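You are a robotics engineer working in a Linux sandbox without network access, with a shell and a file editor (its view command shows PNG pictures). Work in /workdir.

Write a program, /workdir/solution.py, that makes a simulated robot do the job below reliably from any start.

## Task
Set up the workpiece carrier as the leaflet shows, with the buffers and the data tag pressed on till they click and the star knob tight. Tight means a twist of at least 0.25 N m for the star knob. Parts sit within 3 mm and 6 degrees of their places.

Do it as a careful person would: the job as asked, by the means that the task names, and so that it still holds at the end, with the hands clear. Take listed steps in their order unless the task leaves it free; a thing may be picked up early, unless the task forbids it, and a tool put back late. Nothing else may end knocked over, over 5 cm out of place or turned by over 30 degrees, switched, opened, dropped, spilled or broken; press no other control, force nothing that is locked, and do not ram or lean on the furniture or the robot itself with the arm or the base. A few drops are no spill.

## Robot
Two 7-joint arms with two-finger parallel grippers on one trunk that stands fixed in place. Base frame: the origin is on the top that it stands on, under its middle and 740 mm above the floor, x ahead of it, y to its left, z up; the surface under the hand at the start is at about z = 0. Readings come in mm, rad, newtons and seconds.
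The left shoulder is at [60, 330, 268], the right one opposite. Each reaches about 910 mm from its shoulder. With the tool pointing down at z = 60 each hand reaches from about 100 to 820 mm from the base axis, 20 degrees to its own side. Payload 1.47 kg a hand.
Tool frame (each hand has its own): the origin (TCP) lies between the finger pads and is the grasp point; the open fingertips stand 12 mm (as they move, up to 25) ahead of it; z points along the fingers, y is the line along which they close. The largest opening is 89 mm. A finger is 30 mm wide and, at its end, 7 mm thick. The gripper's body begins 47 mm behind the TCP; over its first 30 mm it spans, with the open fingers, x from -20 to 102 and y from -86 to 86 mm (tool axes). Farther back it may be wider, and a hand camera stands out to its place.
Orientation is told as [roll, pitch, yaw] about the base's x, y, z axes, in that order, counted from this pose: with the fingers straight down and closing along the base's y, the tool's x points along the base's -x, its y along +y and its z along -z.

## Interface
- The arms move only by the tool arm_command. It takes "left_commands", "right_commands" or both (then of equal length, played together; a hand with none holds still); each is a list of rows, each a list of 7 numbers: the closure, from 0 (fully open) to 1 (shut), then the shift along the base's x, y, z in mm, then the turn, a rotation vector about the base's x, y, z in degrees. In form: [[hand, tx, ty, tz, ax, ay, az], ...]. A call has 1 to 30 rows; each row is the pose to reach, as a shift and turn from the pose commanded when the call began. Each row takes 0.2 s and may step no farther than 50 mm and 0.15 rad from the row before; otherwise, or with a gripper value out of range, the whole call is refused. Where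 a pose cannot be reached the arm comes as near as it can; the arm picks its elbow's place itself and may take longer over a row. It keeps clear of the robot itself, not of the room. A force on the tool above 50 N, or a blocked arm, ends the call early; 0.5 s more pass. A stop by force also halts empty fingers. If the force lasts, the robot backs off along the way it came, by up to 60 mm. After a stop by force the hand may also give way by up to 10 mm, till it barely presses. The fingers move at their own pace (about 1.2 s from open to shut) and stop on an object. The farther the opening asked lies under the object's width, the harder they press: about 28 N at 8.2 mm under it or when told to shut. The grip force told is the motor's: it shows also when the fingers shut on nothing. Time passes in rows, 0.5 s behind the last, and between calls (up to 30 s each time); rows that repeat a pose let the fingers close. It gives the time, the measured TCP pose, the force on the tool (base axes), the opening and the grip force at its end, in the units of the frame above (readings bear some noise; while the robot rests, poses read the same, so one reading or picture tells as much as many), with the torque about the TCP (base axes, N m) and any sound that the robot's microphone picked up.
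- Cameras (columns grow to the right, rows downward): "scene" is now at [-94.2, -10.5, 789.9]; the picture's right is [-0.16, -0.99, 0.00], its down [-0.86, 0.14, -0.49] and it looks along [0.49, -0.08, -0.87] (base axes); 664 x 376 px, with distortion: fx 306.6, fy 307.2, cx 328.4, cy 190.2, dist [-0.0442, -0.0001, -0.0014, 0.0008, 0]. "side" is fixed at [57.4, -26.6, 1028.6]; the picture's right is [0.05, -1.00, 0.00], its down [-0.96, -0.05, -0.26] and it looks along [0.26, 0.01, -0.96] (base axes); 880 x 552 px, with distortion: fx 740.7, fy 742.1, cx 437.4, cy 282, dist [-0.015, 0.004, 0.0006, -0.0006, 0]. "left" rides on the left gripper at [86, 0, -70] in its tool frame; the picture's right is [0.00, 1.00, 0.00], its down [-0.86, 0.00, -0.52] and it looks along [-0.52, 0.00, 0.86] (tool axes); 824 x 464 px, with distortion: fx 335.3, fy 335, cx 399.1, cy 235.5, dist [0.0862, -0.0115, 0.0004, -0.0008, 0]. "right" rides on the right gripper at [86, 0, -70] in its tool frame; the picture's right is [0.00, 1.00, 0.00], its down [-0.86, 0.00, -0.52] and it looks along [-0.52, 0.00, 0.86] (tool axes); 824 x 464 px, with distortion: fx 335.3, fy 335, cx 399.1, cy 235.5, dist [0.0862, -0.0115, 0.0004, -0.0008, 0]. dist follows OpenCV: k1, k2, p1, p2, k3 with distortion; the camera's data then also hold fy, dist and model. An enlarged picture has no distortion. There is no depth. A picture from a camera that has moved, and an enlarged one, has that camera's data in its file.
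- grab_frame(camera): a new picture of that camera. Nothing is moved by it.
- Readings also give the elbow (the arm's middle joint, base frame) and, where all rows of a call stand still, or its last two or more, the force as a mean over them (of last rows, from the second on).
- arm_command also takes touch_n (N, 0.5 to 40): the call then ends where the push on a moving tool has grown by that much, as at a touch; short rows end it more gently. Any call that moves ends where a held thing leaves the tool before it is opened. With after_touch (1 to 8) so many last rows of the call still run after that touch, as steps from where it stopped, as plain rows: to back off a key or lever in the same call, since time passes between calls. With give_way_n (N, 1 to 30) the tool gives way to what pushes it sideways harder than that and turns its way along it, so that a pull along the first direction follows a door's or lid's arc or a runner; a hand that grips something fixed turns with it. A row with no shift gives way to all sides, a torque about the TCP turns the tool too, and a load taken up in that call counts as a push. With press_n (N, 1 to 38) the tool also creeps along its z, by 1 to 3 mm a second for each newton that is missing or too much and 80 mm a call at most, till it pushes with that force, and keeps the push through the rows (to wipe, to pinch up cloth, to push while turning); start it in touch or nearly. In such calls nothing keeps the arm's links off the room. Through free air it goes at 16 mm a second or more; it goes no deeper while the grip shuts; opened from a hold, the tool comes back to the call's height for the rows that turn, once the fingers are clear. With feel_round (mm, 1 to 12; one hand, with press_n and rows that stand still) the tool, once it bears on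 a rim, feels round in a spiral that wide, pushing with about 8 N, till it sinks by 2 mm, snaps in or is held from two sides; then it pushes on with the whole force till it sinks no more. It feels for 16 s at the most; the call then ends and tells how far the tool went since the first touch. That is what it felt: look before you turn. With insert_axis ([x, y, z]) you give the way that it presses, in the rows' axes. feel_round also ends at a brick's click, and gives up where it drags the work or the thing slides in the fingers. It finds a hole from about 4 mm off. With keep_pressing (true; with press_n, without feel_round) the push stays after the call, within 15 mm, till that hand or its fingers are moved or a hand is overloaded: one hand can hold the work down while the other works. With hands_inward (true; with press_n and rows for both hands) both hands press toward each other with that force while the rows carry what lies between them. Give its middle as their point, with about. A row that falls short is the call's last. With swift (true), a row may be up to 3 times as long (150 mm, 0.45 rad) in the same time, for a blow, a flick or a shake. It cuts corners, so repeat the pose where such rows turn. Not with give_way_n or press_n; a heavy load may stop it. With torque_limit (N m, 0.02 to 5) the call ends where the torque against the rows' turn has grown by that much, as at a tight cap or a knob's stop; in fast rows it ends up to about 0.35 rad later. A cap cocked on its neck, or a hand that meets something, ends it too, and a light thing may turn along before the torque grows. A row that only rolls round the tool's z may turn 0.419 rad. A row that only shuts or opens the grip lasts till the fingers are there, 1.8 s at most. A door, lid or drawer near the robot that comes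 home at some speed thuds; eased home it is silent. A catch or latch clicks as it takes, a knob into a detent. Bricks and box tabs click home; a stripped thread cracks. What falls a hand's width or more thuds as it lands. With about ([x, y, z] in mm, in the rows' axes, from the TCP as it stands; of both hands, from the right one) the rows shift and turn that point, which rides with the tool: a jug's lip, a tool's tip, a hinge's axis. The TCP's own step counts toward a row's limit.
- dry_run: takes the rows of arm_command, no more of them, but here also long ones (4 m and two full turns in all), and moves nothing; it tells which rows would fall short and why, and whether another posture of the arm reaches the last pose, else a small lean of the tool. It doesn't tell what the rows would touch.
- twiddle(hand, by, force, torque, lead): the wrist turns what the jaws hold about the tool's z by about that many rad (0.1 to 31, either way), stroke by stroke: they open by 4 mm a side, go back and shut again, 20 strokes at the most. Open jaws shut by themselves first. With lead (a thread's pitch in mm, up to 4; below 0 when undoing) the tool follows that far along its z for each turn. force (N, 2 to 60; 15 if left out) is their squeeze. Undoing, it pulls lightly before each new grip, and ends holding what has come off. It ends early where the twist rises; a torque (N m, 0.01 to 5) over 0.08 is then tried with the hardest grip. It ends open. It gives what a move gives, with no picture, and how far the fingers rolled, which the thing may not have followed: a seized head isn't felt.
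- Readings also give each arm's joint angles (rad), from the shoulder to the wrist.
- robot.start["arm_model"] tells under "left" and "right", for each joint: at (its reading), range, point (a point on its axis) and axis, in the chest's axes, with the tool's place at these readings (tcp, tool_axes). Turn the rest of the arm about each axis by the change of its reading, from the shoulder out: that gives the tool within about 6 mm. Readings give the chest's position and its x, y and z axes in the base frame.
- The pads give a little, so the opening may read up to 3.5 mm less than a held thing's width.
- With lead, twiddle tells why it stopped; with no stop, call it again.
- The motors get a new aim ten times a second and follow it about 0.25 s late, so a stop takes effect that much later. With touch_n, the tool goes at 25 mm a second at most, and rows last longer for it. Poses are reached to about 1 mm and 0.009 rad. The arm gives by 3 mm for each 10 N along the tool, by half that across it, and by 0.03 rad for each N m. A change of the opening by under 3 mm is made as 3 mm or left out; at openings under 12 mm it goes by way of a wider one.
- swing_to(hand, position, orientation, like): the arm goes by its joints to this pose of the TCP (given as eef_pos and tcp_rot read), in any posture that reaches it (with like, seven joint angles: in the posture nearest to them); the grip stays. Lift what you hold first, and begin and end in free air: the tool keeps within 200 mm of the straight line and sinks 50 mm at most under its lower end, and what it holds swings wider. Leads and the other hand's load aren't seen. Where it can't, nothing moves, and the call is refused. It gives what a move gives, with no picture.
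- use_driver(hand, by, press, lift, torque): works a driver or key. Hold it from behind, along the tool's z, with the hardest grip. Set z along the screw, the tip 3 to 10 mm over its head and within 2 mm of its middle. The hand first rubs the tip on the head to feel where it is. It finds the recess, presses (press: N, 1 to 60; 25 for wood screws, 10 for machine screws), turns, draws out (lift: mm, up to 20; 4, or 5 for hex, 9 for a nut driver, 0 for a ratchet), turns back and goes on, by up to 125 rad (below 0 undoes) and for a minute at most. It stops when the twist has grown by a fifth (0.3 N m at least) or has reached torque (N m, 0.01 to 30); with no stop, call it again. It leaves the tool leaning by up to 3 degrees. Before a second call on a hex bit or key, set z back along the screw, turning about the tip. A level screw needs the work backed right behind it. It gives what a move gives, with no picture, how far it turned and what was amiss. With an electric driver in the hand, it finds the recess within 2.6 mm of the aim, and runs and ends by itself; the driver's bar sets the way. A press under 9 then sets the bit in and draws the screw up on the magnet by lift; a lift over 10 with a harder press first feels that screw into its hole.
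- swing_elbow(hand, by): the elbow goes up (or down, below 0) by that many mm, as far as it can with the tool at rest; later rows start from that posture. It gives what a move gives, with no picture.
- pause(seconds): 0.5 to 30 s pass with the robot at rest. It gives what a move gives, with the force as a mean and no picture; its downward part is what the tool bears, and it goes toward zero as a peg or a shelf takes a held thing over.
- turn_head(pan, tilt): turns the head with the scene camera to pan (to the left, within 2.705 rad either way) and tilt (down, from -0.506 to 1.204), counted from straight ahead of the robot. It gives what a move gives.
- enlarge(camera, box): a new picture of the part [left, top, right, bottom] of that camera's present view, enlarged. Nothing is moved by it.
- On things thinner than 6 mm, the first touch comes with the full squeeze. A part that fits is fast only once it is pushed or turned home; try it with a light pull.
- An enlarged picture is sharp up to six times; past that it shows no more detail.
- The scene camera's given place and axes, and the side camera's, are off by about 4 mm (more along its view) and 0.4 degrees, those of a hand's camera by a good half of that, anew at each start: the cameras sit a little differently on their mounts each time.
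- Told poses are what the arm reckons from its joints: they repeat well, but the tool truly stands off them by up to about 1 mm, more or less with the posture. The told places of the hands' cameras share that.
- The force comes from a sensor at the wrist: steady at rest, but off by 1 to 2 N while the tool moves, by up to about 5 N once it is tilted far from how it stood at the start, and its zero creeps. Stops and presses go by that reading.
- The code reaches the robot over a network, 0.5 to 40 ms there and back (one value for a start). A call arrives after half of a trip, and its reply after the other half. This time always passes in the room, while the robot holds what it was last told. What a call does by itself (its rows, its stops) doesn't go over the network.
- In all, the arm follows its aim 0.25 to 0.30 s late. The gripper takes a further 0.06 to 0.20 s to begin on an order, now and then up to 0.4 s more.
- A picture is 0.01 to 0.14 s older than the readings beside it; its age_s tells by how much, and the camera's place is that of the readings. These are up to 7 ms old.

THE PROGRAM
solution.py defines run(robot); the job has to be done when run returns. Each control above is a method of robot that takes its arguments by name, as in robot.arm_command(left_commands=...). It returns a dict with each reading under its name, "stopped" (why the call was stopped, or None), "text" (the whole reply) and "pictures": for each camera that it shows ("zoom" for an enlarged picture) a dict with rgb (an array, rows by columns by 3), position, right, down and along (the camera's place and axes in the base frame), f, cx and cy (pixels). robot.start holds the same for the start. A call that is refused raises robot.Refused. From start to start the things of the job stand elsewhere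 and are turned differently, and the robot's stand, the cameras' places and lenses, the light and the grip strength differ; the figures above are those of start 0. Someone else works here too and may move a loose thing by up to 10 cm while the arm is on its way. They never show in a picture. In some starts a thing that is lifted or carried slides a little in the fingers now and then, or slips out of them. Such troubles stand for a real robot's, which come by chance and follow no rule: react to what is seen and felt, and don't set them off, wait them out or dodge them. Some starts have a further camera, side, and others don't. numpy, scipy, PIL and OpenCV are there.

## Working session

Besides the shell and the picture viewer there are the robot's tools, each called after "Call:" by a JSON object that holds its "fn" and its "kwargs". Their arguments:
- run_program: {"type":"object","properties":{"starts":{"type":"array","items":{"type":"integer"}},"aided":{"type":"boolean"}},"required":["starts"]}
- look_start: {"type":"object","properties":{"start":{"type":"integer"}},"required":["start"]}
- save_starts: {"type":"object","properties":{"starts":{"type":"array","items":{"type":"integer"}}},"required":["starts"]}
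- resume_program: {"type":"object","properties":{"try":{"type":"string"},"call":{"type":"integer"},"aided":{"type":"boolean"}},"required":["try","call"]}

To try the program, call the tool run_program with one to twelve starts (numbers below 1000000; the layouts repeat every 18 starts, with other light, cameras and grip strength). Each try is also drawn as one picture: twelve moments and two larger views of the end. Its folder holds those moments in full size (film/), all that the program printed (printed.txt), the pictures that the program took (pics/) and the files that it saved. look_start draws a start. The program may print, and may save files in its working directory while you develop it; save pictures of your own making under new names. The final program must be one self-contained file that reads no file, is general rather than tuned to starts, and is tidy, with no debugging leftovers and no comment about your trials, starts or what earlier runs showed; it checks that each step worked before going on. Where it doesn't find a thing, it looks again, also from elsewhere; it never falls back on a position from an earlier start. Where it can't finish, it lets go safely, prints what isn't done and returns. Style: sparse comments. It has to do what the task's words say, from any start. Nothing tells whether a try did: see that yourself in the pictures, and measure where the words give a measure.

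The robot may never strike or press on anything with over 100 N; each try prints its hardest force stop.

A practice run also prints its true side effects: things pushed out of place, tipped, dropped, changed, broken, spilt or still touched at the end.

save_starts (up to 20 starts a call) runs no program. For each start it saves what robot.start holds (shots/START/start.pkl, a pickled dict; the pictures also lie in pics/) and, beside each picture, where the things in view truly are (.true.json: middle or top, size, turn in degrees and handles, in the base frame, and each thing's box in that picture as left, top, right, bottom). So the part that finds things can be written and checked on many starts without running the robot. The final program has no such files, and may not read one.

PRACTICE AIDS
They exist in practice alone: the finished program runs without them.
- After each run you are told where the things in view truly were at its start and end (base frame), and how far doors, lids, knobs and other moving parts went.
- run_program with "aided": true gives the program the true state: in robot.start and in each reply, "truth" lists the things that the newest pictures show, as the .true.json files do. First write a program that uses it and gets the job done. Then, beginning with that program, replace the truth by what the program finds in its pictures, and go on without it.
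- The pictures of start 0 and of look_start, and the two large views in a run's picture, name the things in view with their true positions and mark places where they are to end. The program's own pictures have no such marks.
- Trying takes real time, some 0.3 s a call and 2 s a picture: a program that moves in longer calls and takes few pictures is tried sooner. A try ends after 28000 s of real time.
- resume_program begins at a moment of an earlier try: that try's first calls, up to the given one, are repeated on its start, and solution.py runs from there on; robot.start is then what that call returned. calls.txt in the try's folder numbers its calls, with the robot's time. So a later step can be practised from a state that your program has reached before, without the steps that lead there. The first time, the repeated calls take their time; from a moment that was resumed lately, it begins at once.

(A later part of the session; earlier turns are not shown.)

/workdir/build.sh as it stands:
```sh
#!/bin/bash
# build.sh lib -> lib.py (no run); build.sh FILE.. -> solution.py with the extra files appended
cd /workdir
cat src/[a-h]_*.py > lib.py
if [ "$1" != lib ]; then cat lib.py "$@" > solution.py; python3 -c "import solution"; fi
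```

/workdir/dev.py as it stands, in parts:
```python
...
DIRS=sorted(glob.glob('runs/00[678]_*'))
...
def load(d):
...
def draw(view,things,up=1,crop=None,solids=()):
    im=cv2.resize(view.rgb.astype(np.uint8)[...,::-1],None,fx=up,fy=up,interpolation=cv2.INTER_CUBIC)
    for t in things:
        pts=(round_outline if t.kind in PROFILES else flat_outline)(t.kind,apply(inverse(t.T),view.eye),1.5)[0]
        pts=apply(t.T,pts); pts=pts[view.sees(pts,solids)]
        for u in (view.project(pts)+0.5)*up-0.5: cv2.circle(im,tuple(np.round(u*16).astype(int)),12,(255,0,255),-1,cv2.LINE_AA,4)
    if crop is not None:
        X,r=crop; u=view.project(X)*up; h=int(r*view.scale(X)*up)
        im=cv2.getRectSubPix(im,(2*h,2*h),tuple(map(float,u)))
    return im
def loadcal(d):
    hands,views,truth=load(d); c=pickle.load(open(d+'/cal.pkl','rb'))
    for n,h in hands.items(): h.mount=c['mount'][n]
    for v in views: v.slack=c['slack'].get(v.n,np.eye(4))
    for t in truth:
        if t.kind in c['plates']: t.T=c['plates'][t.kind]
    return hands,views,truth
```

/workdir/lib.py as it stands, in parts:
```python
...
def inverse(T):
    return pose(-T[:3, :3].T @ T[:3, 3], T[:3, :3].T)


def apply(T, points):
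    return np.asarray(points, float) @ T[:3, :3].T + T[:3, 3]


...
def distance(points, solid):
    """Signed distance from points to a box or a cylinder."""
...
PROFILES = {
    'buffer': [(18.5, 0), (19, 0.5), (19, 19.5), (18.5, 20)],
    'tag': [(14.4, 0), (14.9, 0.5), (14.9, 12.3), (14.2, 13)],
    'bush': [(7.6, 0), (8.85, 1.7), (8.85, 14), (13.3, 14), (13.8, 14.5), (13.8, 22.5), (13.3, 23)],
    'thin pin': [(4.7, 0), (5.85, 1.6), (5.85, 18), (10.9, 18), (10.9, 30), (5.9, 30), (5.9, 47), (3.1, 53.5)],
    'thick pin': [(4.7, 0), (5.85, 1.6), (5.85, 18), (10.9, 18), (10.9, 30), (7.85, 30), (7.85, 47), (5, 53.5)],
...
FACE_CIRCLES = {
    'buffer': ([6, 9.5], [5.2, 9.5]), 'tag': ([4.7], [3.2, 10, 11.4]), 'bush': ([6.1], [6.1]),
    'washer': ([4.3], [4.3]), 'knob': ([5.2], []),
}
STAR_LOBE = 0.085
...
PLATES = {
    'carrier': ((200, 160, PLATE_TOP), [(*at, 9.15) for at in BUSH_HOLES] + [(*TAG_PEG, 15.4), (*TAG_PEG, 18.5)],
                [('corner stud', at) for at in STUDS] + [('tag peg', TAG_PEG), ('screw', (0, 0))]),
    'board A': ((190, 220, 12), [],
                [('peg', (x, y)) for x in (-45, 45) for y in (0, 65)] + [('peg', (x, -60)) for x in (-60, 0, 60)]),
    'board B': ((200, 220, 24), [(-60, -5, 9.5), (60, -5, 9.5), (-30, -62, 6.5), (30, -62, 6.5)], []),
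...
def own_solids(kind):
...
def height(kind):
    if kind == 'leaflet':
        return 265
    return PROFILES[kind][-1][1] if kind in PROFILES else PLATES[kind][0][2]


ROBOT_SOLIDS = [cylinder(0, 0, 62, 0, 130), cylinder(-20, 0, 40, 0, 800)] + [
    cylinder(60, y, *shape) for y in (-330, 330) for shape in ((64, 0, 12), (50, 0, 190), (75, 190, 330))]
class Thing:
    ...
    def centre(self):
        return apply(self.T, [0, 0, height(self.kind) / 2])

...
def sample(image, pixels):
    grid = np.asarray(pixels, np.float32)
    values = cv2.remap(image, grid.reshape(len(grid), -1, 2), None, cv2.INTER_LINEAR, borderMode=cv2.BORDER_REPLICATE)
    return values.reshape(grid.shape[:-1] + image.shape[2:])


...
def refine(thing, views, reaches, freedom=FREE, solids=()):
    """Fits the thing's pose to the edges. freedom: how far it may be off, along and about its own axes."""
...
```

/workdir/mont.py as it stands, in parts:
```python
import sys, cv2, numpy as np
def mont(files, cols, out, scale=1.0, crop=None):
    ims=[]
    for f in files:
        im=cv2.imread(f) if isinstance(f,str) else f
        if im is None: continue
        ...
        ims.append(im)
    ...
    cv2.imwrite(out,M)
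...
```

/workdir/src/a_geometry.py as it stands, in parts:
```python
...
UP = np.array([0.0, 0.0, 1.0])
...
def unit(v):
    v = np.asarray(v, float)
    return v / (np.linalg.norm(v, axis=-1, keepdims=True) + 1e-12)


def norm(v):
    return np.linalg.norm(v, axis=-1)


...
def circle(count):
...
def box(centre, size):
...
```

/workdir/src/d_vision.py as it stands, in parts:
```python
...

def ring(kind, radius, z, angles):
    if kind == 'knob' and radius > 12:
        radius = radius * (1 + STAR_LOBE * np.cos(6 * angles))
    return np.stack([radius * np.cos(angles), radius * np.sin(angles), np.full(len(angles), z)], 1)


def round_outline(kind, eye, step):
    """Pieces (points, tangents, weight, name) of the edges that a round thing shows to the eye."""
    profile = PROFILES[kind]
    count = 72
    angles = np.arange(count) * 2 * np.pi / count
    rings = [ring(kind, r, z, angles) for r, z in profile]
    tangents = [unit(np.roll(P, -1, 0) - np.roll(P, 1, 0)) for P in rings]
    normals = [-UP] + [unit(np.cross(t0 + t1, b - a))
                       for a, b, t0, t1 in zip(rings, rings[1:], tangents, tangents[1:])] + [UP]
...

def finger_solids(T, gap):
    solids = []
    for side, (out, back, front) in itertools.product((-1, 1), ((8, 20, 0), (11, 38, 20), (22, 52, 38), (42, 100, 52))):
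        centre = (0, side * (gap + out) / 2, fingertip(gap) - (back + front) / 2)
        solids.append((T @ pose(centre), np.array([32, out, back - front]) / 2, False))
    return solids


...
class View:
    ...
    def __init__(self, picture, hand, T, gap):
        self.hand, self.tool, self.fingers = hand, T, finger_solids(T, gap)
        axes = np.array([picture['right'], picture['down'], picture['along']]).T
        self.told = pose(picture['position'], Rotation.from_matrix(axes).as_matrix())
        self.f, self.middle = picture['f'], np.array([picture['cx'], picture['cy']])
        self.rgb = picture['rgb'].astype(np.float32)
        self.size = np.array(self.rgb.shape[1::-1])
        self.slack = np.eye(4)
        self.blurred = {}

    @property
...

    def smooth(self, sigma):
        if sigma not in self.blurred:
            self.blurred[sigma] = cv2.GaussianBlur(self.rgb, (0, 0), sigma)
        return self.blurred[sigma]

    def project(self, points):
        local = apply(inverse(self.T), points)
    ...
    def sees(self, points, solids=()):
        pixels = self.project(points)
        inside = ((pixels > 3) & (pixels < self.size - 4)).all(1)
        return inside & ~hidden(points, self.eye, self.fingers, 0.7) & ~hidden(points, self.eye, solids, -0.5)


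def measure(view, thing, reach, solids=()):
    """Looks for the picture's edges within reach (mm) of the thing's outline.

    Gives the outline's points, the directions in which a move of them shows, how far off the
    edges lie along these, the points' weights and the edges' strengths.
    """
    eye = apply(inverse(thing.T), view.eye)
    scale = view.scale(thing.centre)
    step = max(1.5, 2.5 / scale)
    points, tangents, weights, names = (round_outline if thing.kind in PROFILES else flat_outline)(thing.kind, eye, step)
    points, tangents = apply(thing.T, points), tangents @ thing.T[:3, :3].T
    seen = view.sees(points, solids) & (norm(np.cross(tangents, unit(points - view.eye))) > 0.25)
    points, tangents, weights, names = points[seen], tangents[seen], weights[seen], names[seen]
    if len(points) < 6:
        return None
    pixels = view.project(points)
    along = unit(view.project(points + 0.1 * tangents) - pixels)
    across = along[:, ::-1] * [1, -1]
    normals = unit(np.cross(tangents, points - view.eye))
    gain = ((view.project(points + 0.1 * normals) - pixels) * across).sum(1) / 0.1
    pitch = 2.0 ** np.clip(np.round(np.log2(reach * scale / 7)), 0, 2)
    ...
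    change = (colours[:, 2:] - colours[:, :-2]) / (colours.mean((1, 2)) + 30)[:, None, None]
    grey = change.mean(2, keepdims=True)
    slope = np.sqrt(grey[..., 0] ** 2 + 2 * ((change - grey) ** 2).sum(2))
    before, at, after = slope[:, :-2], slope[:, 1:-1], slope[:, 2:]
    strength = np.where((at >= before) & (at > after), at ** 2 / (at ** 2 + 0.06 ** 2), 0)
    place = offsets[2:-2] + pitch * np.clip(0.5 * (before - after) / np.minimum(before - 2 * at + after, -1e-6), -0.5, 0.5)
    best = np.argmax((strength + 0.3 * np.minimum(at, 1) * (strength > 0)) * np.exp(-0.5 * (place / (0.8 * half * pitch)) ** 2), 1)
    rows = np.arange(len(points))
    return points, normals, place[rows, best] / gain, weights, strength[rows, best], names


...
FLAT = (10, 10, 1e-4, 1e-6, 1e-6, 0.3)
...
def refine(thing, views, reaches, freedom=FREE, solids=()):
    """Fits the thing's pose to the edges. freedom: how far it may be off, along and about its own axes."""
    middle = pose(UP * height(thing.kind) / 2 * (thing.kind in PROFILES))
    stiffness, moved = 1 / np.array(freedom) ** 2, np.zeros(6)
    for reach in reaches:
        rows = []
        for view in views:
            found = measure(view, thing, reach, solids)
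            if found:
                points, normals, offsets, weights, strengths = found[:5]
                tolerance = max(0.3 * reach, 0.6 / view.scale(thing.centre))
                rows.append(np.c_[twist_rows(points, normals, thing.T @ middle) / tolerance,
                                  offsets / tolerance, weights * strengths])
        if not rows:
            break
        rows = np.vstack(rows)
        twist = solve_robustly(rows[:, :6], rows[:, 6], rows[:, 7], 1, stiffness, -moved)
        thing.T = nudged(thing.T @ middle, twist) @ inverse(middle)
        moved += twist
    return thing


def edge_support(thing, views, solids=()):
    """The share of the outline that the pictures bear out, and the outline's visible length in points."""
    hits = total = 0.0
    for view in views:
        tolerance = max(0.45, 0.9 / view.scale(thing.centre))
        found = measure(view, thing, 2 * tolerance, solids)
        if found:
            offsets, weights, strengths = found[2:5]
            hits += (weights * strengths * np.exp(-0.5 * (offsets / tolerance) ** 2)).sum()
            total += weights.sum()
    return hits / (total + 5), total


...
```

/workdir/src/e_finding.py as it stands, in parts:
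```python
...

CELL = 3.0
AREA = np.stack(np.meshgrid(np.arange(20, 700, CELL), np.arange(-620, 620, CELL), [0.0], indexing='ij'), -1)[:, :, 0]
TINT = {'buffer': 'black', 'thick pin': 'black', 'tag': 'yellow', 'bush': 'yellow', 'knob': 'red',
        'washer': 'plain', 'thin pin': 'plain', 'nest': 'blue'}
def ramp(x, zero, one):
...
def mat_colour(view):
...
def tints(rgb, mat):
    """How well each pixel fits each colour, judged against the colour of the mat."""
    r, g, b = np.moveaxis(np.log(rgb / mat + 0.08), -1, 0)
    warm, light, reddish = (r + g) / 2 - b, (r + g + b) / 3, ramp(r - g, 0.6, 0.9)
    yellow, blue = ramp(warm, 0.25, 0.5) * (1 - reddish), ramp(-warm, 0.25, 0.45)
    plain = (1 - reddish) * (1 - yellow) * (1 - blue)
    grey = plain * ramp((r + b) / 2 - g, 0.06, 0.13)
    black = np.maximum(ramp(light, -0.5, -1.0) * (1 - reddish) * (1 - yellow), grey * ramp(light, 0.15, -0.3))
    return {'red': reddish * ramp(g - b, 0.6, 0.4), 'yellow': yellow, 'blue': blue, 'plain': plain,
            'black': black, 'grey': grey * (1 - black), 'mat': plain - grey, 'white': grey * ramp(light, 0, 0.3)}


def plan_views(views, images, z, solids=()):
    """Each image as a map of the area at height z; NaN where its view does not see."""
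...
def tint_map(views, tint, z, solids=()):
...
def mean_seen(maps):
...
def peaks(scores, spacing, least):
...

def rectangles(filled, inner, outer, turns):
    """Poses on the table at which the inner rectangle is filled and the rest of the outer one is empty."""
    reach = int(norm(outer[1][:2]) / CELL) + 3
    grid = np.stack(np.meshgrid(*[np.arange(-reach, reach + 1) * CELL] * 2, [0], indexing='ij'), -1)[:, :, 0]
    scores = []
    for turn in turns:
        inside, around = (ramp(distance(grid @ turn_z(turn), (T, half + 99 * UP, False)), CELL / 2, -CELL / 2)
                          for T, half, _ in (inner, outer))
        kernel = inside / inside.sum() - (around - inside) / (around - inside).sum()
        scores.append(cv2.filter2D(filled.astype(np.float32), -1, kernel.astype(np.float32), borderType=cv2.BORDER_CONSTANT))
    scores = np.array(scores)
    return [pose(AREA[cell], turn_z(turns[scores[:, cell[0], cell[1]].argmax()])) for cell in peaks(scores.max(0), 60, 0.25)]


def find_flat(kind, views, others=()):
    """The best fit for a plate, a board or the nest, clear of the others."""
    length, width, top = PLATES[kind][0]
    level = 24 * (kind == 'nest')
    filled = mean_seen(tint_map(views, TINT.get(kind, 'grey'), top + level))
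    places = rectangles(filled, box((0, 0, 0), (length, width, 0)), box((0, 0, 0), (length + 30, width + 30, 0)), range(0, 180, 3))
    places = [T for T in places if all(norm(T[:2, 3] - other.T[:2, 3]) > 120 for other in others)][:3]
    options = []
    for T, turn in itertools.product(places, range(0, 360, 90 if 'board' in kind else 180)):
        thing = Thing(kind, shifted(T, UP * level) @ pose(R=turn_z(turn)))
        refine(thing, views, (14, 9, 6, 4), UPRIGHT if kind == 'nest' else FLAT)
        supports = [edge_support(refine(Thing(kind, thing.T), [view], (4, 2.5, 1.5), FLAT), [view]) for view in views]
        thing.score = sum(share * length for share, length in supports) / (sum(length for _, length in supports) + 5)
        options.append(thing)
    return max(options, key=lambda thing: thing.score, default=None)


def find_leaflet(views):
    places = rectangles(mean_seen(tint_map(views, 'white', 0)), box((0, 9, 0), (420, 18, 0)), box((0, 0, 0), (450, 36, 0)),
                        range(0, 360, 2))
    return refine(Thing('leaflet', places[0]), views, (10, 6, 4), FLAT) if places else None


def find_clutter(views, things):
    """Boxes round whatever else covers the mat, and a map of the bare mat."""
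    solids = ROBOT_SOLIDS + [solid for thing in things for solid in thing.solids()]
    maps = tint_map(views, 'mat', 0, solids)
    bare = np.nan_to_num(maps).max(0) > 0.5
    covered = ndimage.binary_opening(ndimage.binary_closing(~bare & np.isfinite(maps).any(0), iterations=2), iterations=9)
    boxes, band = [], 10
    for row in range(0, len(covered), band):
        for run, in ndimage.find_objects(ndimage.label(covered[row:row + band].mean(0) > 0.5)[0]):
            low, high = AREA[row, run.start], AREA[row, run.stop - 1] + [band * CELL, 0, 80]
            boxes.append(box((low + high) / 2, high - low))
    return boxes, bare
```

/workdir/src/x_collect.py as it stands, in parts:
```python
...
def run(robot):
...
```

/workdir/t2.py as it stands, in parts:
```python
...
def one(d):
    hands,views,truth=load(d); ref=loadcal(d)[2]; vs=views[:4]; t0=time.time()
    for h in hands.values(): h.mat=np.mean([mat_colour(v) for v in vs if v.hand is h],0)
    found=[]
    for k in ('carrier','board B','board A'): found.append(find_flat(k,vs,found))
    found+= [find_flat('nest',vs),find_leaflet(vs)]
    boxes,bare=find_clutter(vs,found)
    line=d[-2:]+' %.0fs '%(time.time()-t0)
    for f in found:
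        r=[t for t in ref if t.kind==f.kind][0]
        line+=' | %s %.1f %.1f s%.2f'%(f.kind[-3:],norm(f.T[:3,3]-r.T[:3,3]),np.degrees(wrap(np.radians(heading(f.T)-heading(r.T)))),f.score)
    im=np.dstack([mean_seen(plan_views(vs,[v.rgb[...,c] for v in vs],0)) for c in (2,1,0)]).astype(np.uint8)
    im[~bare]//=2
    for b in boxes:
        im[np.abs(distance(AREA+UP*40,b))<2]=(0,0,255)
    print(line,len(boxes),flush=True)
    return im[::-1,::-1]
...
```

View /workdir/v/a.png

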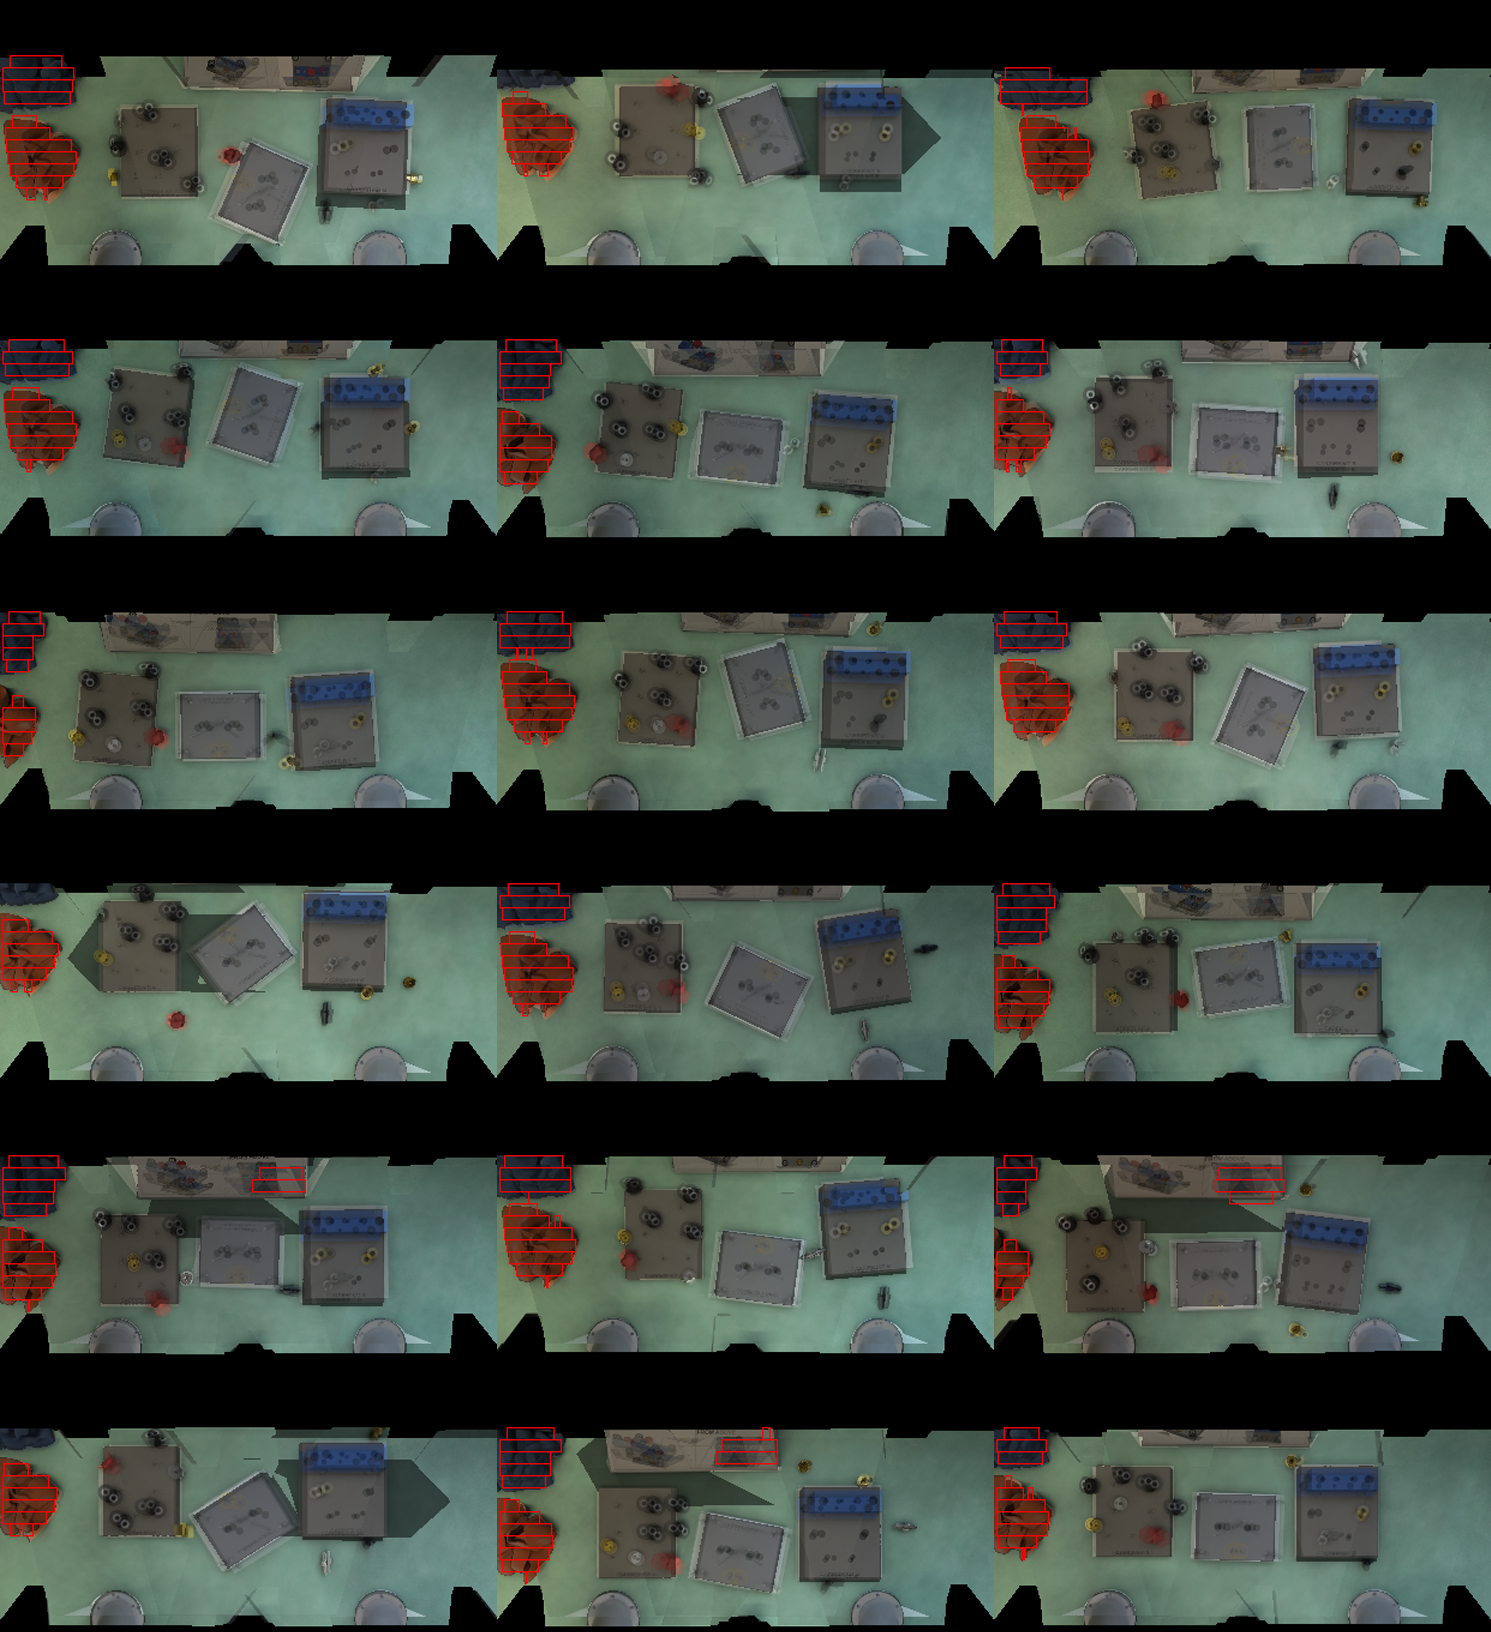

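```bash
cd /workdir && cp src/d_vision.py src/old_d_vision_named.txt && python3 - <<'EOF'
s=open('/workdir/src/d_vision.py').read()
a=s.index('def ring(kind'); b=s.index('def finger_solids')
new='''def outline(kind, eye, step):
    """Points, tangents and weights of the edges that a thing shows to an eye in its own frame."""
    grain = 2.0 ** np.round(np.log2(norm(eye) / 60))
    return stored_outline(kind, tuple(np.round(eye / grain) * grain + 0.01), round(2 * step) / 2)


@functools.lru_cache(20000)
def stored_outline(kind, eye, step):
    return (round_outline if kind in PROFILES else flat_outline)(kind, np.array(eye), step)


def ring(kind, radius, z, angles):
    if kind == 'knob' and radius > 12:
        radius = radius * (1 + STAR_LOBE * np.cos(6 * angles))
    return np.stack([radius * np.cos(angles), radius * np.sin(angles), np.full(len(angles), z)], 1)


def round_outline(kind, eye, step):
    profile = PROFILES[kind]
    count = 72
    angles = np.arange(count) * 2 * np.pi / count
    rings = [ring(kind, r, z, angles) for r, z in profile]
    tangents = [unit(np.roll(P, -1, 0) - np.roll(P, 1, 0)) for P in rings]
    normals = [-UP] + [unit(np.cross(t0 + t1, b - a))
                       for a, b, t0, t1 in zip(rings, rings[1:], tangents, tangents[1:])] + [UP]
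    pieces = []
    for i, P in enumerate(rings):
        below, above = (((eye - P) * n).sum(1) > 0 for n in normals[i:i + 2])
        crease = np.mean((normals[i] * normals[i + 1]).sum(-1)) < 0.6
        weight = np.where(below != above, 1.0, 0.5 * crease * below)
        weight[np.arange(count) % max(1, round(count * step / (2 * np.pi * profile[i][0]))) > 0] = 0
        pieces.append((P, tangents[i], weight))
    for i, (a, b) in enumerate(zip(rings, rings[1:])):
        if profile[i + 1][1] - profile[i][1] < 1.5:
            continue
        facing = ((eye - a) * normals[i + 1]).sum(1)
        for j in np.nonzero(facing * np.roll(facing, -1) < 0)[0]:
            k = (j + 1) % count
            share = facing[j] / (facing[j] - facing[k])
            pieces.append(line_piece(a[j] + share * (a[k] - a[j]), b[j] + share * (b[k] - b[j]), step))
    for outward, radii, z in zip((-1, 1), FACE_CIRCLES.get(kind, ()), (0, height(kind))):
        if unit(eye - UP * z)[2] * outward > 0.2:
            pieces += [circle_piece((0, 0, z), r, step) for r in radii]
    points, tangents, weights = join(pieces)
    probes = points[:, None] + unit(eye - points)[:, None] * (0.6 * 1.35 ** np.arange(16))[:, None]
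    radii, levels = np.array(profile, float).T
    limit = np.interp(probes[..., 2], levels + 1e-6 * np.arange(len(levels)), radii, left=0, right=0)
    if kind == 'knob':
        limit *= 1 + STAR_LOBE * (limit > 12) * np.cos(6 * np.arctan2(probes[..., 1], probes[..., 0]))
    seen = (np.hypot(probes[..., 0], probes[..., 1]) > limit - 0.15).all(1)
    return points[seen], tangents[seen], weights[seen]


def circle_piece(centre, radius, step):
    rim = circle(max(8, int(2 * np.pi * radius / step)))
    return rim * radius + centre, np.cross(UP, rim), 1.0


def line_piece(a, b, step, weight=1.0):
    a, b = np.array(a, float), np.array(b, float)
    count = int(norm(b - a) / step) + 1
    return a + (b - a) * ((np.arange(count) + 0.5) / count)[:, None], unit(b - a), weight


def join(pieces):
    points = np.vstack([p[0] for p in pieces])
    tangents = np.vstack([np.broadcast_to(p[1], p[0].shape) for p in pieces])
    weights = np.concatenate([np.broadcast_to(p[2], len(p[0])) for p in pieces])
    return points[weights > 0], tangents[weights > 0], weights[weights > 0]


def flat_outline(kind, eye, step):
    if kind == 'leaflet':
        corners = [(-210, 96, 265), (-210, 0, 0.5), (210, 0, 0.5), (210, 96, 265)]
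        return join([line_piece(a, b, 4 * step) for a, b in zip(corners, corners[1:])])
    (length, width, top), circles, posts = PLATES[kind]
    corners = np.array([(1, 1, 0), (-1, 1, 0), (-1, -1, 0), (1, -1, 0)]) * [length / 2, width / 2, 0]
    pieces = [circle_piece((x, y, top), r, step) for x, y, r in circles]
    for a, b in zip(corners, np.roll(corners, -1, 0)):
        facing = unit(eye - a) @ unit(a + b)
        pieces.append(line_piece(a + UP * top, b + UP * top, 2.5 * step, 0.5 if facing > 0 else 1.0))
        if kind == 'nest' and facing > 0.1:
            pieces.append(line_piece(a, b, 2.5 * step))
    for post, at in posts:
        points, tangents, weights = outline(post, np.round((eye - [*at, top]) / 10) * 10, step)
        pieces.append((points + [*at, top], tangents, weights))
    points, tangents, weights = join(pieces)
    seen = ~hidden(points, eye, own_solids(kind)[1:], -1.5)
    return points[seen], tangents[seen], weights[seen]


def hidden(points, eye, solids, grow):
    """Which points lie behind one of the solids."""
    result, directions = np.zeros(len(points), bool), unit(points - eye)
    for T, half, is_round in solids:
        half, toward = np.maximum(half + grow, 0.1), T[:3, 3] - eye
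        tangent = toward @ toward - half @ half
        close = np.nonzero(directions @ toward > (np.sqrt(tangent) if tangent > 0 else -np.inf))[0]
        if len(close) == 0:
            continue
        start, ray = -toward @ T[:3, :3], (points[close] - eye) @ T[:3, :3] + 1e-9
        near, far = ((-np.sign(ray) * half - start) / ray).max(1), ((np.sign(ray) * half - start) / ray).min(1)
        if is_round:
            a, b = (ray[:, :2] ** 2).sum(1), ray[:, :2] @ start[:2]
            root = np.sqrt(np.maximum(b * b - a * (start[:2] @ start[:2] - half[0] ** 2), 0))
            near, far = np.maximum(near, (-b - root) / a), np.minimum(far, (-b + root) / a)
        result[close] |= (near < far) & (near < 1) & (far > 0)
    return result


'''
s=s[:a]+new+s[b:]
s=s.replace("points, tangents, weights, names = (round_outline if thing.kind in PROFILES else flat_outline)(thing.kind, eye, step)","points, tangents, weights = outline(thing.kind, eye, step)")
s=s.replace("points, tangents, weights, names = points[seen], tangents[seen], weights[seen], names[seen]","points, tangents, weights = points[seen], tangents[seen], weights[seen]")
s=s.replace("strength[rows, best], names","strength[rows, best]").replace("= found[:5]","= found").replace("found[2:5]","found[2:]")
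s=s.replace('''        pixels = self.project(points)
        inside = ((pixels > 3) & (pixels < self.size - 4)).all(1)
        return inside & ~hidden(points, self.eye, self.fingers, 0.7) & ~hidden(points, self.eye, solids, -0.5)''','''        pixels = self.project(points)
        seen = ((pixels > 3) & (pixels < self.size - 4)).all(1)
        if seen.any():
            seen[seen] = ~hidden(points[seen], self.eye, self.fingers, 0.7) & ~hidden(points[seen], self.eye, solids, -0.5)
        return seen''')
s=s.replace('''        self.blurred = {}
''','''        self.smooth = functools.lru_cache(None)(lambda sigma: cv2.GaussianBlur(self.rgb, (0, 0), sigma))
''').replace('''    def smooth(self, sigma):
        if sigma not in self.blurred:
            self.blurred[sigma] = cv2.GaussianBlur(self.rgb, (0, 0), sigma)
        return self.blurred[sigma]

''','')
open('/workdir/src/d_vision.py','w').write(s)
s=open('/workdir/dev.py').read()
s=s.replace("(round_outline if t.kind in PROFILES else flat_outline)(","outline(")
open('/workdir/dev.py','w').write(s)
s=open('/workdir/src/a_geometry.py').read()
s=s.replace('''    return v / (np.linalg.norm(v, axis=-1, keepdims=True) + 1e-12)''','''    return v / (norm(v)[..., None] + 1e-12)''').replace("    return np.linalg.norm(v, axis=-1)","    return np.sqrt(np.einsum('...i,...i', v, v))")
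open('/workdir/src/a_geometry.py','w').write(s)

s=open('/workdir/src/e_finding.py').read()
s=s.replace('''    filled = mean_seen(tint_map(views, TINT.get(kind, 'grey'), top + level))
''','''    filled = mean_seen(tint_map(views, TINT.get(kind, 'covered'), top + level))
    solids = [solid for other in others for solid in other.solids()]
''').replace("'mat': plain - grey,","'covered': 1 - plain + grey,").replace("'grey': grey * (1 - black), ","")
s=s.replace('''    places = [T for T in places if all(norm(T[:2, 3] - other.T[:2, 3]) > 120 for other in others)][:3]
''','''    places = [T for T in places if all(norm(T[:2, 3] - other.T[:2, 3]) > 120 for other in others if other.kind != 'nest')][:4]
''')
s=s.replace("UPRIGHT if kind == 'nest' else FLAT)","UPRIGHT if kind == 'nest' else FLAT, solids)").replace("(4, 2.5, 1.5), FLAT), [view]) for view in views]","(4, 2.5, 1.5), FLAT, solids), [view], solids)\n                    for view in views]")
s=s.replace('''def find_leaflet(views):
    places = rectangles(mean_seen(tint_map(views, 'white', 0)), box((0, 9, 0), (420, 18, 0)), box((0, 0, 0), (450, 36, 0)),
                        range(0, 360, 2))
''','''def find_leaflet(views, solids):
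    """Finds the foot of the leaflet, which faces the robot."""
    white = mean_seen(tint_map(views, 'white', 0, solids))
    places = rectangles(white, box((0, 6, 0), (420, 12, 0)), box((0, 0, 0), (450, 24, 0)), range(-150, -30))
''')
s=s.replace('''    maps = tint_map(views, 'mat', 0, solids)
    bare = np.nan_to_num(maps).max(0) > 0.5
''','''    maps = tint_map(views, 'covered', 0, solids)
    bare = np.nan_to_num(maps, nan=1).min(0) < 0.5
''')
open('/workdir/src/e_finding.py','w').write(s)
s=open('/workdir/t2.py').read()
s=s.replace("for k in ('carrier','board B','board A')","for k in ('nest','carrier','board B','board A')").replace("found+= [find_flat('nest',vs),find_leaflet(vs)]","found+=[find_leaflet(vs,[s for t in found for s in t.solids()])]")
s=s.replace("    for f in found:\n","    for f in found:\n        if f is None: line+=' NONE'; continue\n").replace("find_clutter(vs,found)","find_clutter(vs,[f for f in found if f])")
open('/workdir/t2.py','w').write(s)
EOF
./build.sh lib; export OMP_NUM_THREADS=1 OPENBLAS_NUM_THREADS=1; python3 -c "
import cProfile,pstats,t2
cProfile.run('t2.one(t2.DIRS[0])','/tmp/p'); pstats.Stats('/tmp/p').sort_stats('cumtime').print_stats(22)" | cut -c1-150 | tail -32
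```

```text
Fri Dec 25 05:31:21 2026    /tmp/p

         2324010 function calls (2318882 primitive calls) in 18.727 seconds

   Ordered by: cumulative time
   List reduced from 334 to 22 due to restriction <22>

   ncalls  tottime  percall  cumtime  percall filename:lineno(function)
        1    0.000    0.000   18.727   18.727 {built-in method builtins.exec}
        1    0.000    0.000   18.727   18.727 <string>:1(<module>)
        1    0.026    0.026   18.726   18.726 /workdir/t2.py:3(one)
        4    0.007    0.002   11.949    2.987 /workdir/lib.py:806(find_flat)
        5    0.052    0.010    9.458    1.892 /workdir/lib.py:792(rectangles)
      360    8.113    0.023    8.113    0.023 {filter2D}
      221    0.038    0.000    4.875    0.022 /workdir/lib.py:676(refine)
     1300    0.395    0.000    4.593    0.004 /workdir/lib.py:616(measure)
        1    0.002    0.002    3.553    3.553 /workdir/lib.py:825(find_leaflet)
2949/1300    0.069    0.000    2.613    0.002 /workdir/lib.py:455(outline)
        2    0.011    0.006    2.560    1.280 /workdir/dev.py:10(load)
 1954/437    0.013    0.000    2.525    0.006 /workdir/lib.py:461(stored_outline)
      437    0.069    0.000    2.521    0.006 /workdir/lib.py:526(flat_outline)
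    18068    2.075    0.000    2.075    0.000 {method 'astype' of 'numpy.ndarray' objects}
       58    0.011    0.000    2.038    0.035 /workdir/lib.py:582(__init__)
     1517    0.356    0.000    1.757    0.001 /workdir/lib.py:472(round_outline)
        6    0.002    0.000    1.141    0.190 /workdir/lib.py:779(tint_map)
     1336    0.156    0.000    1.097    0.001 /workdir/lib.py:608(sees)
        9    0.016    0.002    0.877    0.097 /workdir/lib.py:770(plan_views)
        1    0.000    0.000    0.846    0.846 /workdir/dev.py:34(loadcal)
     2398    0.519    0.000    0.790    0.000 /workdir/lib.py:546(hidden)
     1080    0.100    0.000    0.665    0.001 /workdir/lib.py:798(<genexpr>)
```

```bash
cd /workdir && sed -i 's/^CELL = 3.0/CELL = 4.0/; s/range(0, 180, 3)/range(0, 180, 4)/; s/range(-150, -30))/range(-130, -50, 2))/; s/boxes, band = \[\], 10/boxes, band = [], 8/; s/iterations=9)/iterations=7)/' src/e_finding.py && ./build.sh lib && export OMP_NUM_THREADS=1 OPENBLAS_NUM_THREADS=1 && time python3 t2.py
```

```text
20 10s  | est 4.0 0.2 s0.67 | ier 0.8 0.1 s0.87 | d B 2.0 0.0 s0.90 | d A 1.6 -0.0 s0.60 | let 2.6 0.7 s0.00 10
11 11s  | est 7.0 0.4 s0.61 | ier 2.5 0.4 s0.52 | d B 3.1 179.7 s0.42 | d A 3.8 0.1 s0.49 | let 5.7 0.3 s0.00 10
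21 12s  | est 4.0 -0.2 s0.74 | ier 3.4 -0.2 s0.86 | d B 2.8 0.1 s0.68 | d A 3.8 -0.2 s0.47 | let 2.4 -0.7 s0.00 11
18 11s  | est 2.1 0.0 s0.81 | ier 1.5 0.4 s0.62 | d B 0.6 0.1 s0.54 | d A 2.2 -0.3 s0.37 | let 561.6 -1.8 s0.00 6
19 11s  | est 7.8 0.0 s0.67 | ier 1.2 0.1 s0.84 | d B 1.9 0.1 s0.78 | d A 1.9 0.3 s0.53 | let 3.1 0.4 s0.00 11
22 12s  | est 5.7 -0.2 s0.70 | ier 2.6 0.2 s0.61 | d B 2.2 -0.1 s0.87 | d A 5.0 -0.7 s0.44 | let 2.8 1.9 s0.00 10
23 15s  | est 1.4 0.2 s0.82 | ier 0.9 0.0 s0.86 | d B 1.2 0.2 s0.78 | d A 1.0 -0.3 s0.60 | let 1.9 0.1 s0.00 9
26 11s  | est 3.4 -0.3 s0.87 | ier 0.6 0.1 s0.79 | d B 1.4 -0.1 s0.82 | d A 2.7 0.0 s0.48 | let 618.6 -4.6 s0.00 5
27 9s  | est 6.2 0.0 s0.70 | ier 2.5 0.1 s0.82 | d B 2.5 -0.1 s0.53 | d A 3.2 0.2 s0.45 | let 2.5 0.5 s0.00 10
24 9s  | est 7.2 -0.1 s0.81 | ier 3.3 -0.3 s0.79 | d B 2.0 -0.3 s0.70 | d A 2.1 -0.2 s0.55 | let 2.2 -0.2 s0.00 10
28 9s  | est 2.3 0.0 s0.93 | ier 0.2 0.4 s0.86 | d B 1.9 0.2 s0.79 | d A 2.3 0.0 s0.66 | let 0.1 -0.4 s0.00 11
25 8s  | est 3.5 0.3 s0.83 | ier 1.8 0.4 s0.81 | d B 1.2 0.3 s0.64 | d A 3.1 0.1 s0.58 | let 0.7 0.1 s0.00 10
33 7s  | est 6.4 0.3 s0.61 | ier 2.1 1.4 s0.58 | d B 4.9 -0.3 s0.54 | d A 1.5 -2.3 s0.61 | let 582.5 3.0 s0.00 5
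30 8s  | est 2.3 -0.4 s0.91 | ier 1.6 -0.2 s0.85 | d B 0.5 179.7 s0.68 | d A 3.2 -0.6 s0.46 | let 2.7 -0.0 s0.00 11
34 9s  | est 7.0 0.1 s0.68 | ier 2.6 -0.0 s0.85 | d B 2.5 0.6 s0.84 | d A 3.3 -0.1 s0.55 | let 2.4 0.2 s0.00 11
31 9s  | est 6.2 -0.1 s0.68 | ier 3.2 -0.2 s0.75 | d B 0.2 1.5 s0.71 | d A 0.2 0.0 s0.37 | let 2.0 0.2 s0.00 10
35 8s  | est 10.2 0.2 s0.67 | ier 2.5 -0.5 s0.73 | d B 4.4 0.1 s0.47 | d A 4.3 -0.1 s0.41 | let 3.0 -0.2 s0.00 10
32 9s  | est 1.5 -0.3 s0.86 | ier 1.6 -0.4 s0.75 | d B 1.7 -0.3 s0.82 | d A 2.6 -0.3 s0.47 | let 5.0 -0.2 s0.00 9
real	2m16.496s
user	2m54.320s
sys	1m27.187s
```

```bash
cd /workdir && python3 - <<'EOF'
s=open('/workdir/src/e_finding.py').read()
s=s.replace('''        options.append(thing)
    return max(options, key=lambda thing: thing.score, default=None)
''','''        options.append((thing.score + 0.15 * thing.T[0, 1] * ('board' in kind), thing))
    return max(options, key=lambda option: option[0], default=(0, None))[1]
''')
s=s.replace('''    return refine(Thing('leaflet', places[0]), views, (10, 6, 4), FLAT) if places else None
''','''    leaflets = [refine(Thing('leaflet', T), views, (10, 6, 4), FLAT) for T in places[:1]]
    return [leaflet for leaflet in leaflets if white_behind(leaflet)]
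''')
s=s.replace('''    leaflets = [refine(Thing('leaflet', T), views, (10, 6, 4), FLAT) for T in places[:1]]
    return [leaflet for leaflet in leaflets if white_behind(leaflet)]
''','''    return [refine(Thing('leaflet', T), views, (10, 6, 4), FLAT) for T in places[:1]]
''').replace("range(-130, -50, 2))","range(-130, -50, 2), 0.45)").replace("def rectangles(filled, inner, outer, turns):","def rectangles(filled, inner, outer, turns, least=0.25):").replace("peaks(scores.max(0), 60, 0.25)","peaks(scores.max(0), 60, least)")
s+='''

def edge_layers(rgb, count=8):
    """The strength of the edges in a picture, a layer for each direction."""
    shades = np.log(rgb + 30)
    shades = 1.4 * shades - 0.82 * shades.mean(2, keepdims=True)
    gx, gy = (cv2.Sobel(shades, cv2.CV_32F, *order) / 4 for order in ((1, 0), (0, 1)))
    a, b = (gx * gx - gy * gy).sum(2), 2 * (gx * gy).sum(2)
    size, direction = np.sqrt(np.hypot(a, b)), np.arctan2(b, a) / 2
    pixels, across = np.indices(size.shape)[::-1].transpose(1, 2, 0), np.dstack([np.cos(direction), np.sin(direction)])
    ridge = size >= np.maximum(sample(size, pixels + across), sample(size, pixels - across))
    strength = ridge * size ** 2 / (size ** 2 + 0.09 ** 2)
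    return np.array([strength * ramp(np.cos(2 * (direction - k * np.pi / count)), 0.5, 0.85) for k in range(count)], np.float32)


def spots(views, things, clutter):
    """Places where the pictures show edges that the known things do not account for."""
    solids = ROBOT_SOLIDS + [solid for thing in things for solid in thing.solids()]
    images = []
    for view in views:
        edges = ramp(edge_layers(view.smooth(0.8)).max(0), 0.4, 0.8).astype(np.float32)
        for thing in things:
            points = outline(thing.kind, apply(inverse(thing.T), view.eye), 1)[0]
            if thing.kind in PLATES:
                points = np.vstack([points, points * [1, 1, 0]])
            for pixel in view.project(apply(thing.T, points)).round().astype(int).tolist():
                cv2.circle(edges, pixel, 3, 0, -1)
        images.append(cv2.GaussianBlur(edges, (0, 0), 7))
    ground = ground_level(AREA, things)
    maps = plan_views(views, images, ground + 14, [(T, half + 2, is_round) for T, half, is_round in solids[:len(ROBOT_SOLIDS)]]
                      + [solid for thing in things if thing.kind == 'leaflet' for solid in thing.solids()])
    scores = mean_seen(np.sqrt(maps)) ** 2
    for solid in clutter:
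        scores[distance(AREA, solid) < 8] = 0
    return [(AREA[cell] + UP * (ground[cell] + 14), scores[cell]) for cell in peaks(scores, 12, 0.012)], scores


def ground_level(points, things):
    level = np.zeros(points.shape[:-1])
    for thing in things:
        if thing.kind in PLATES:
            length, width, top = PLATES[thing.kind][0]
            over = (np.abs(apply(inverse(thing.T), points)[..., :2]) < [length / 2, width / 2]).all(-1)
            level = np.maximum(level, over * (thing.T[2, 3] + top))
    return level
'''
open('/workdir/src/e_finding.py','w').write(s)
EOF
./build.sh lib
cat >> dev.py <<'EOF'
def full(d):
    hands,views,truth=loadcal(d); P=pickle.load(open(d+'/parts.pkl','rb'))
    for i,T in P.items(): truth[i].T=T
    for h in hands.values(): h.mat=np.mean([mat_colour(v) for v in views[:4] if v.hand is h],0)
    flats=[t for t in truth if t.kind not in PROFILES]; parts=[t for t in truth if t.kind in PROFILES]
    return hands,views,flats,parts
EOF
cat > env.sh <<'EOF'
export OMP_NUM_THREADS=1 OPENBLAS_NUM_THREADS=1 MALLOC_TRIM_THRESHOLD_=4000000000 MALLOC_MMAP_THRESHOLD_=2000000000
cd /workdir
EOF
cat > t3.py <<'EOF'
from dev import *
from multiprocessing import Pool
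def one(d):
    hands,views,flats,parts=full(d); vs=views[:4]; t0=time.time()
    boxes,bare=find_clutter(vs,flats)
    sp,scores=spots(vs,flats,boxes)
    line=d[-2:]+' %.0fs n=%d'%(time.time()-t0,len(sp))
    for p in parts:
        k=min(range(len(sp)),key=lambda k:norm(sp[k][0][:2]-p.centre[:2])); e=norm(sp[k][0][:2]-p.centre[:2])
        if e>12 or k>14: line+=' | %s t%d e%.0f rank%d s%.3f'%(p.kind,p.tilt,e,k,sp[k][1])
    print(line,flush=True)
    im=cv2.applyColorMap(np.clip(scores*2000,0,255).astype(np.uint8),cv2.COLORMAP_INFERNO)
    for p in parts: cv2.circle(im,(int((p.centre[1]+620)/CELL),int((p.centre[0]-20)/CELL)),7,(0,255,0))
    return im[::-1,::-1]
if __name__=='__main__': mont(Pool(2).map(one,DIRS),3,'v/a.png',1.6)
EOF
. env.sh; time python3 t3.py
```

```text
11 1s n=91 | bush t0 e10 rank49 s0.070 | washer t44 e5 rank32 s0.115 | buffer t0 e9 rank22 s0.132 | buffer t0 e9 rank31 s0.121
20 1s n=79 | bush t0 e4 rank23 s0.131 | bush t0 e7 rank20 s0.133 | thick pin t0 e7 rank22 s0.132 | washer t1 e13 rank52 s0.068 | buffer t0 e16 rank30 s0.117 | buffer t36 e15 rank2 s0.182 | buffer t0 e16 rank25 s0.129 | knob t0 e17 rank51 s0.071
18 1s n=68 | bush t0 e9 rank40 s0.068 | bush t0 e8 rank38 s0.070 | washer t0 e16 rank33 s0.083 | buffer t0 e16 rank22 s0.113 | knob t0 e17 rank12 s0.126
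21 1s n=77 | bush t0 e11 rank51 s0.070 | washer t4 e30 rank24 s0.129 | buffer t0 e16 rank23 s0.131 | buffer t0 e9 rank19 s0.132 | buffer t0 e15 rank21 s0.132 | buffer t0 e16 rank18 s0.133 | knob t0 e17 rank37 s0.098
19 1s n=85 | bush t0 e11 rank49 s0.074 | thick pin t0 e8 rank39 s0.095 | washer t44 e4 rank43 s0.088 | buffer t0 e14 rank11 s0.142 | buffer t0 e9 rank15 s0.135 | buffer t0 e16 rank7 s0.148 | knob t0 e19 rank48 s0.078
22 1s n=74 | thin pin t89 e12 rank10 s0.162 | washer t43 e9 rank37 s0.098 | buffer t0 e13 rank22 s0.132 | buffer t0 e5 rank16 s0.145 | knob t0 e18 rank45 s0.073
23 1s n=91 | bush t0 e7 rank20 s0.134 | thin pin t0 e6 rank44 s0.091 | bush t1 e11 rank53 s0.064 | washer t1 e15 rank38 s0.098 | buffer t0 e11 rank24 s0.130 | knob t1 e18 rank46 s0.088
26 1s n=72 | bush t1 e4 rank20 s0.134 | thin pin t0 e7 rank38 s0.088 | thick pin t90 e14 rank2 s0.202 | washer t45 e5 rank34 s0.098 | buffer t22 e18 rank0 s0.238
24 1s n=79 | bush t1 e9 rank45 s0.075 | thick pin t0 e7 rank31 s0.100 | washer t1 e14 rank44 s0.076 | buffer t0 e11 rank22 s0.125 | buffer t0 e15 rank25 s0.117 | knob t0 e18 rank38 s0.088
27 1s n=72 | bush t0 e8 rank47 s0.066 | bush t0 e9 rank45 s0.071 | washer t0 e15 rank43 s0.074 | buffer t0 e15 rank17 s0.124 | buffer t0 e13 rank20 s0.121 | buffer t0 e12 rank13 s0.132 | knob t0 e20 rank38 s0.083
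25 1s n=83 | bush t0 e6 rank49 s0.068 | bush t1 e8 rank47 s0.072 | washer t40 e5 rank30 s0.109 | buffer t0 e17 rank16 s0.128 | buffer t0 e13 rank15 s0.133 | knob t0 e17 rank39 s0.095
28 1s n=77 | thin pin t0 e7 rank39 s0.097 | bush t0 e9 rank50 s0.069 | thick pin t0 e8 rank15 s0.144 | washer t23 e8 rank21 s0.134 | knob t56 e15 rank32 s0.110
30 1s n=86 | bush t0 e11 rank52 s0.067 | thin pin t0 e8 rank32 s0.100 | bush t0 e10 rank49 s0.071 | washer t0 e3 rank33 s0.099 | buffer t0 e14 rank31 s0.101 | buffer t0 e13 rank16 s0.128 | buffer t0 e13 rank14 s0.131 | knob t0 e17 rank36 s0.096
33 1s n=64 | bush t0 e11 rank39 s0.068 | washer t42 e6 rank37 s0.072 | buffer t24 e15 rank1 s0.213 | buffer t0 e12 rank8 s0.152 | knob t0 e17 rank24 s0.108 | tag t90 e7 rank18 s0.120
31 1s n=82 | bush t0 e9 rank49 s0.071 | bush t1 e9 rank50 s0.070 | washer t0 e14 rank48 s0.074 | buffer t33 e16 rank3 s0.179 | buffer t0 e7 rank28 s0.125 | knob t1 e19 rank46 s0.076
34 1s n=81 | bush t0 e8 rank25 s0.125 | washer t0 e14 rank53 s0.069 | buffer t26 e12 rank4 s0.154 | buffer t0 e16 rank13 s0.139 | buffer t0 e16 rank22 s0.130 | knob t0 e19 rank47 s0.079
35 1s n=79 | bush t0 e4 rank19 s0.121 | thin pin t0 e8 rank34 s0.088 | bush t0 e12 rank44 s0.072 | washer t0 e14 rank30 s0.100 | buffer t0 e15 rank10 s0.138 | buffer t27 e13 rank3 s0.156 | knob t1 e17 rank38 s0.085 | tag t4 e14 rank5 s0.154
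32 1s n=83 | thin pin t0 e4 rank22 s0.132 | thick pin t92 e13 rank4 s0.192 | washer t19 e13 rank45 s0.075 | buffer t0 e17 rank26 s0.123 | buffer t0 e5 rank16 s0.145 | knob t63 e17 rank41 s0.084
real	0m16.284s
user	0m20.422s
sys	0m10.492s
```

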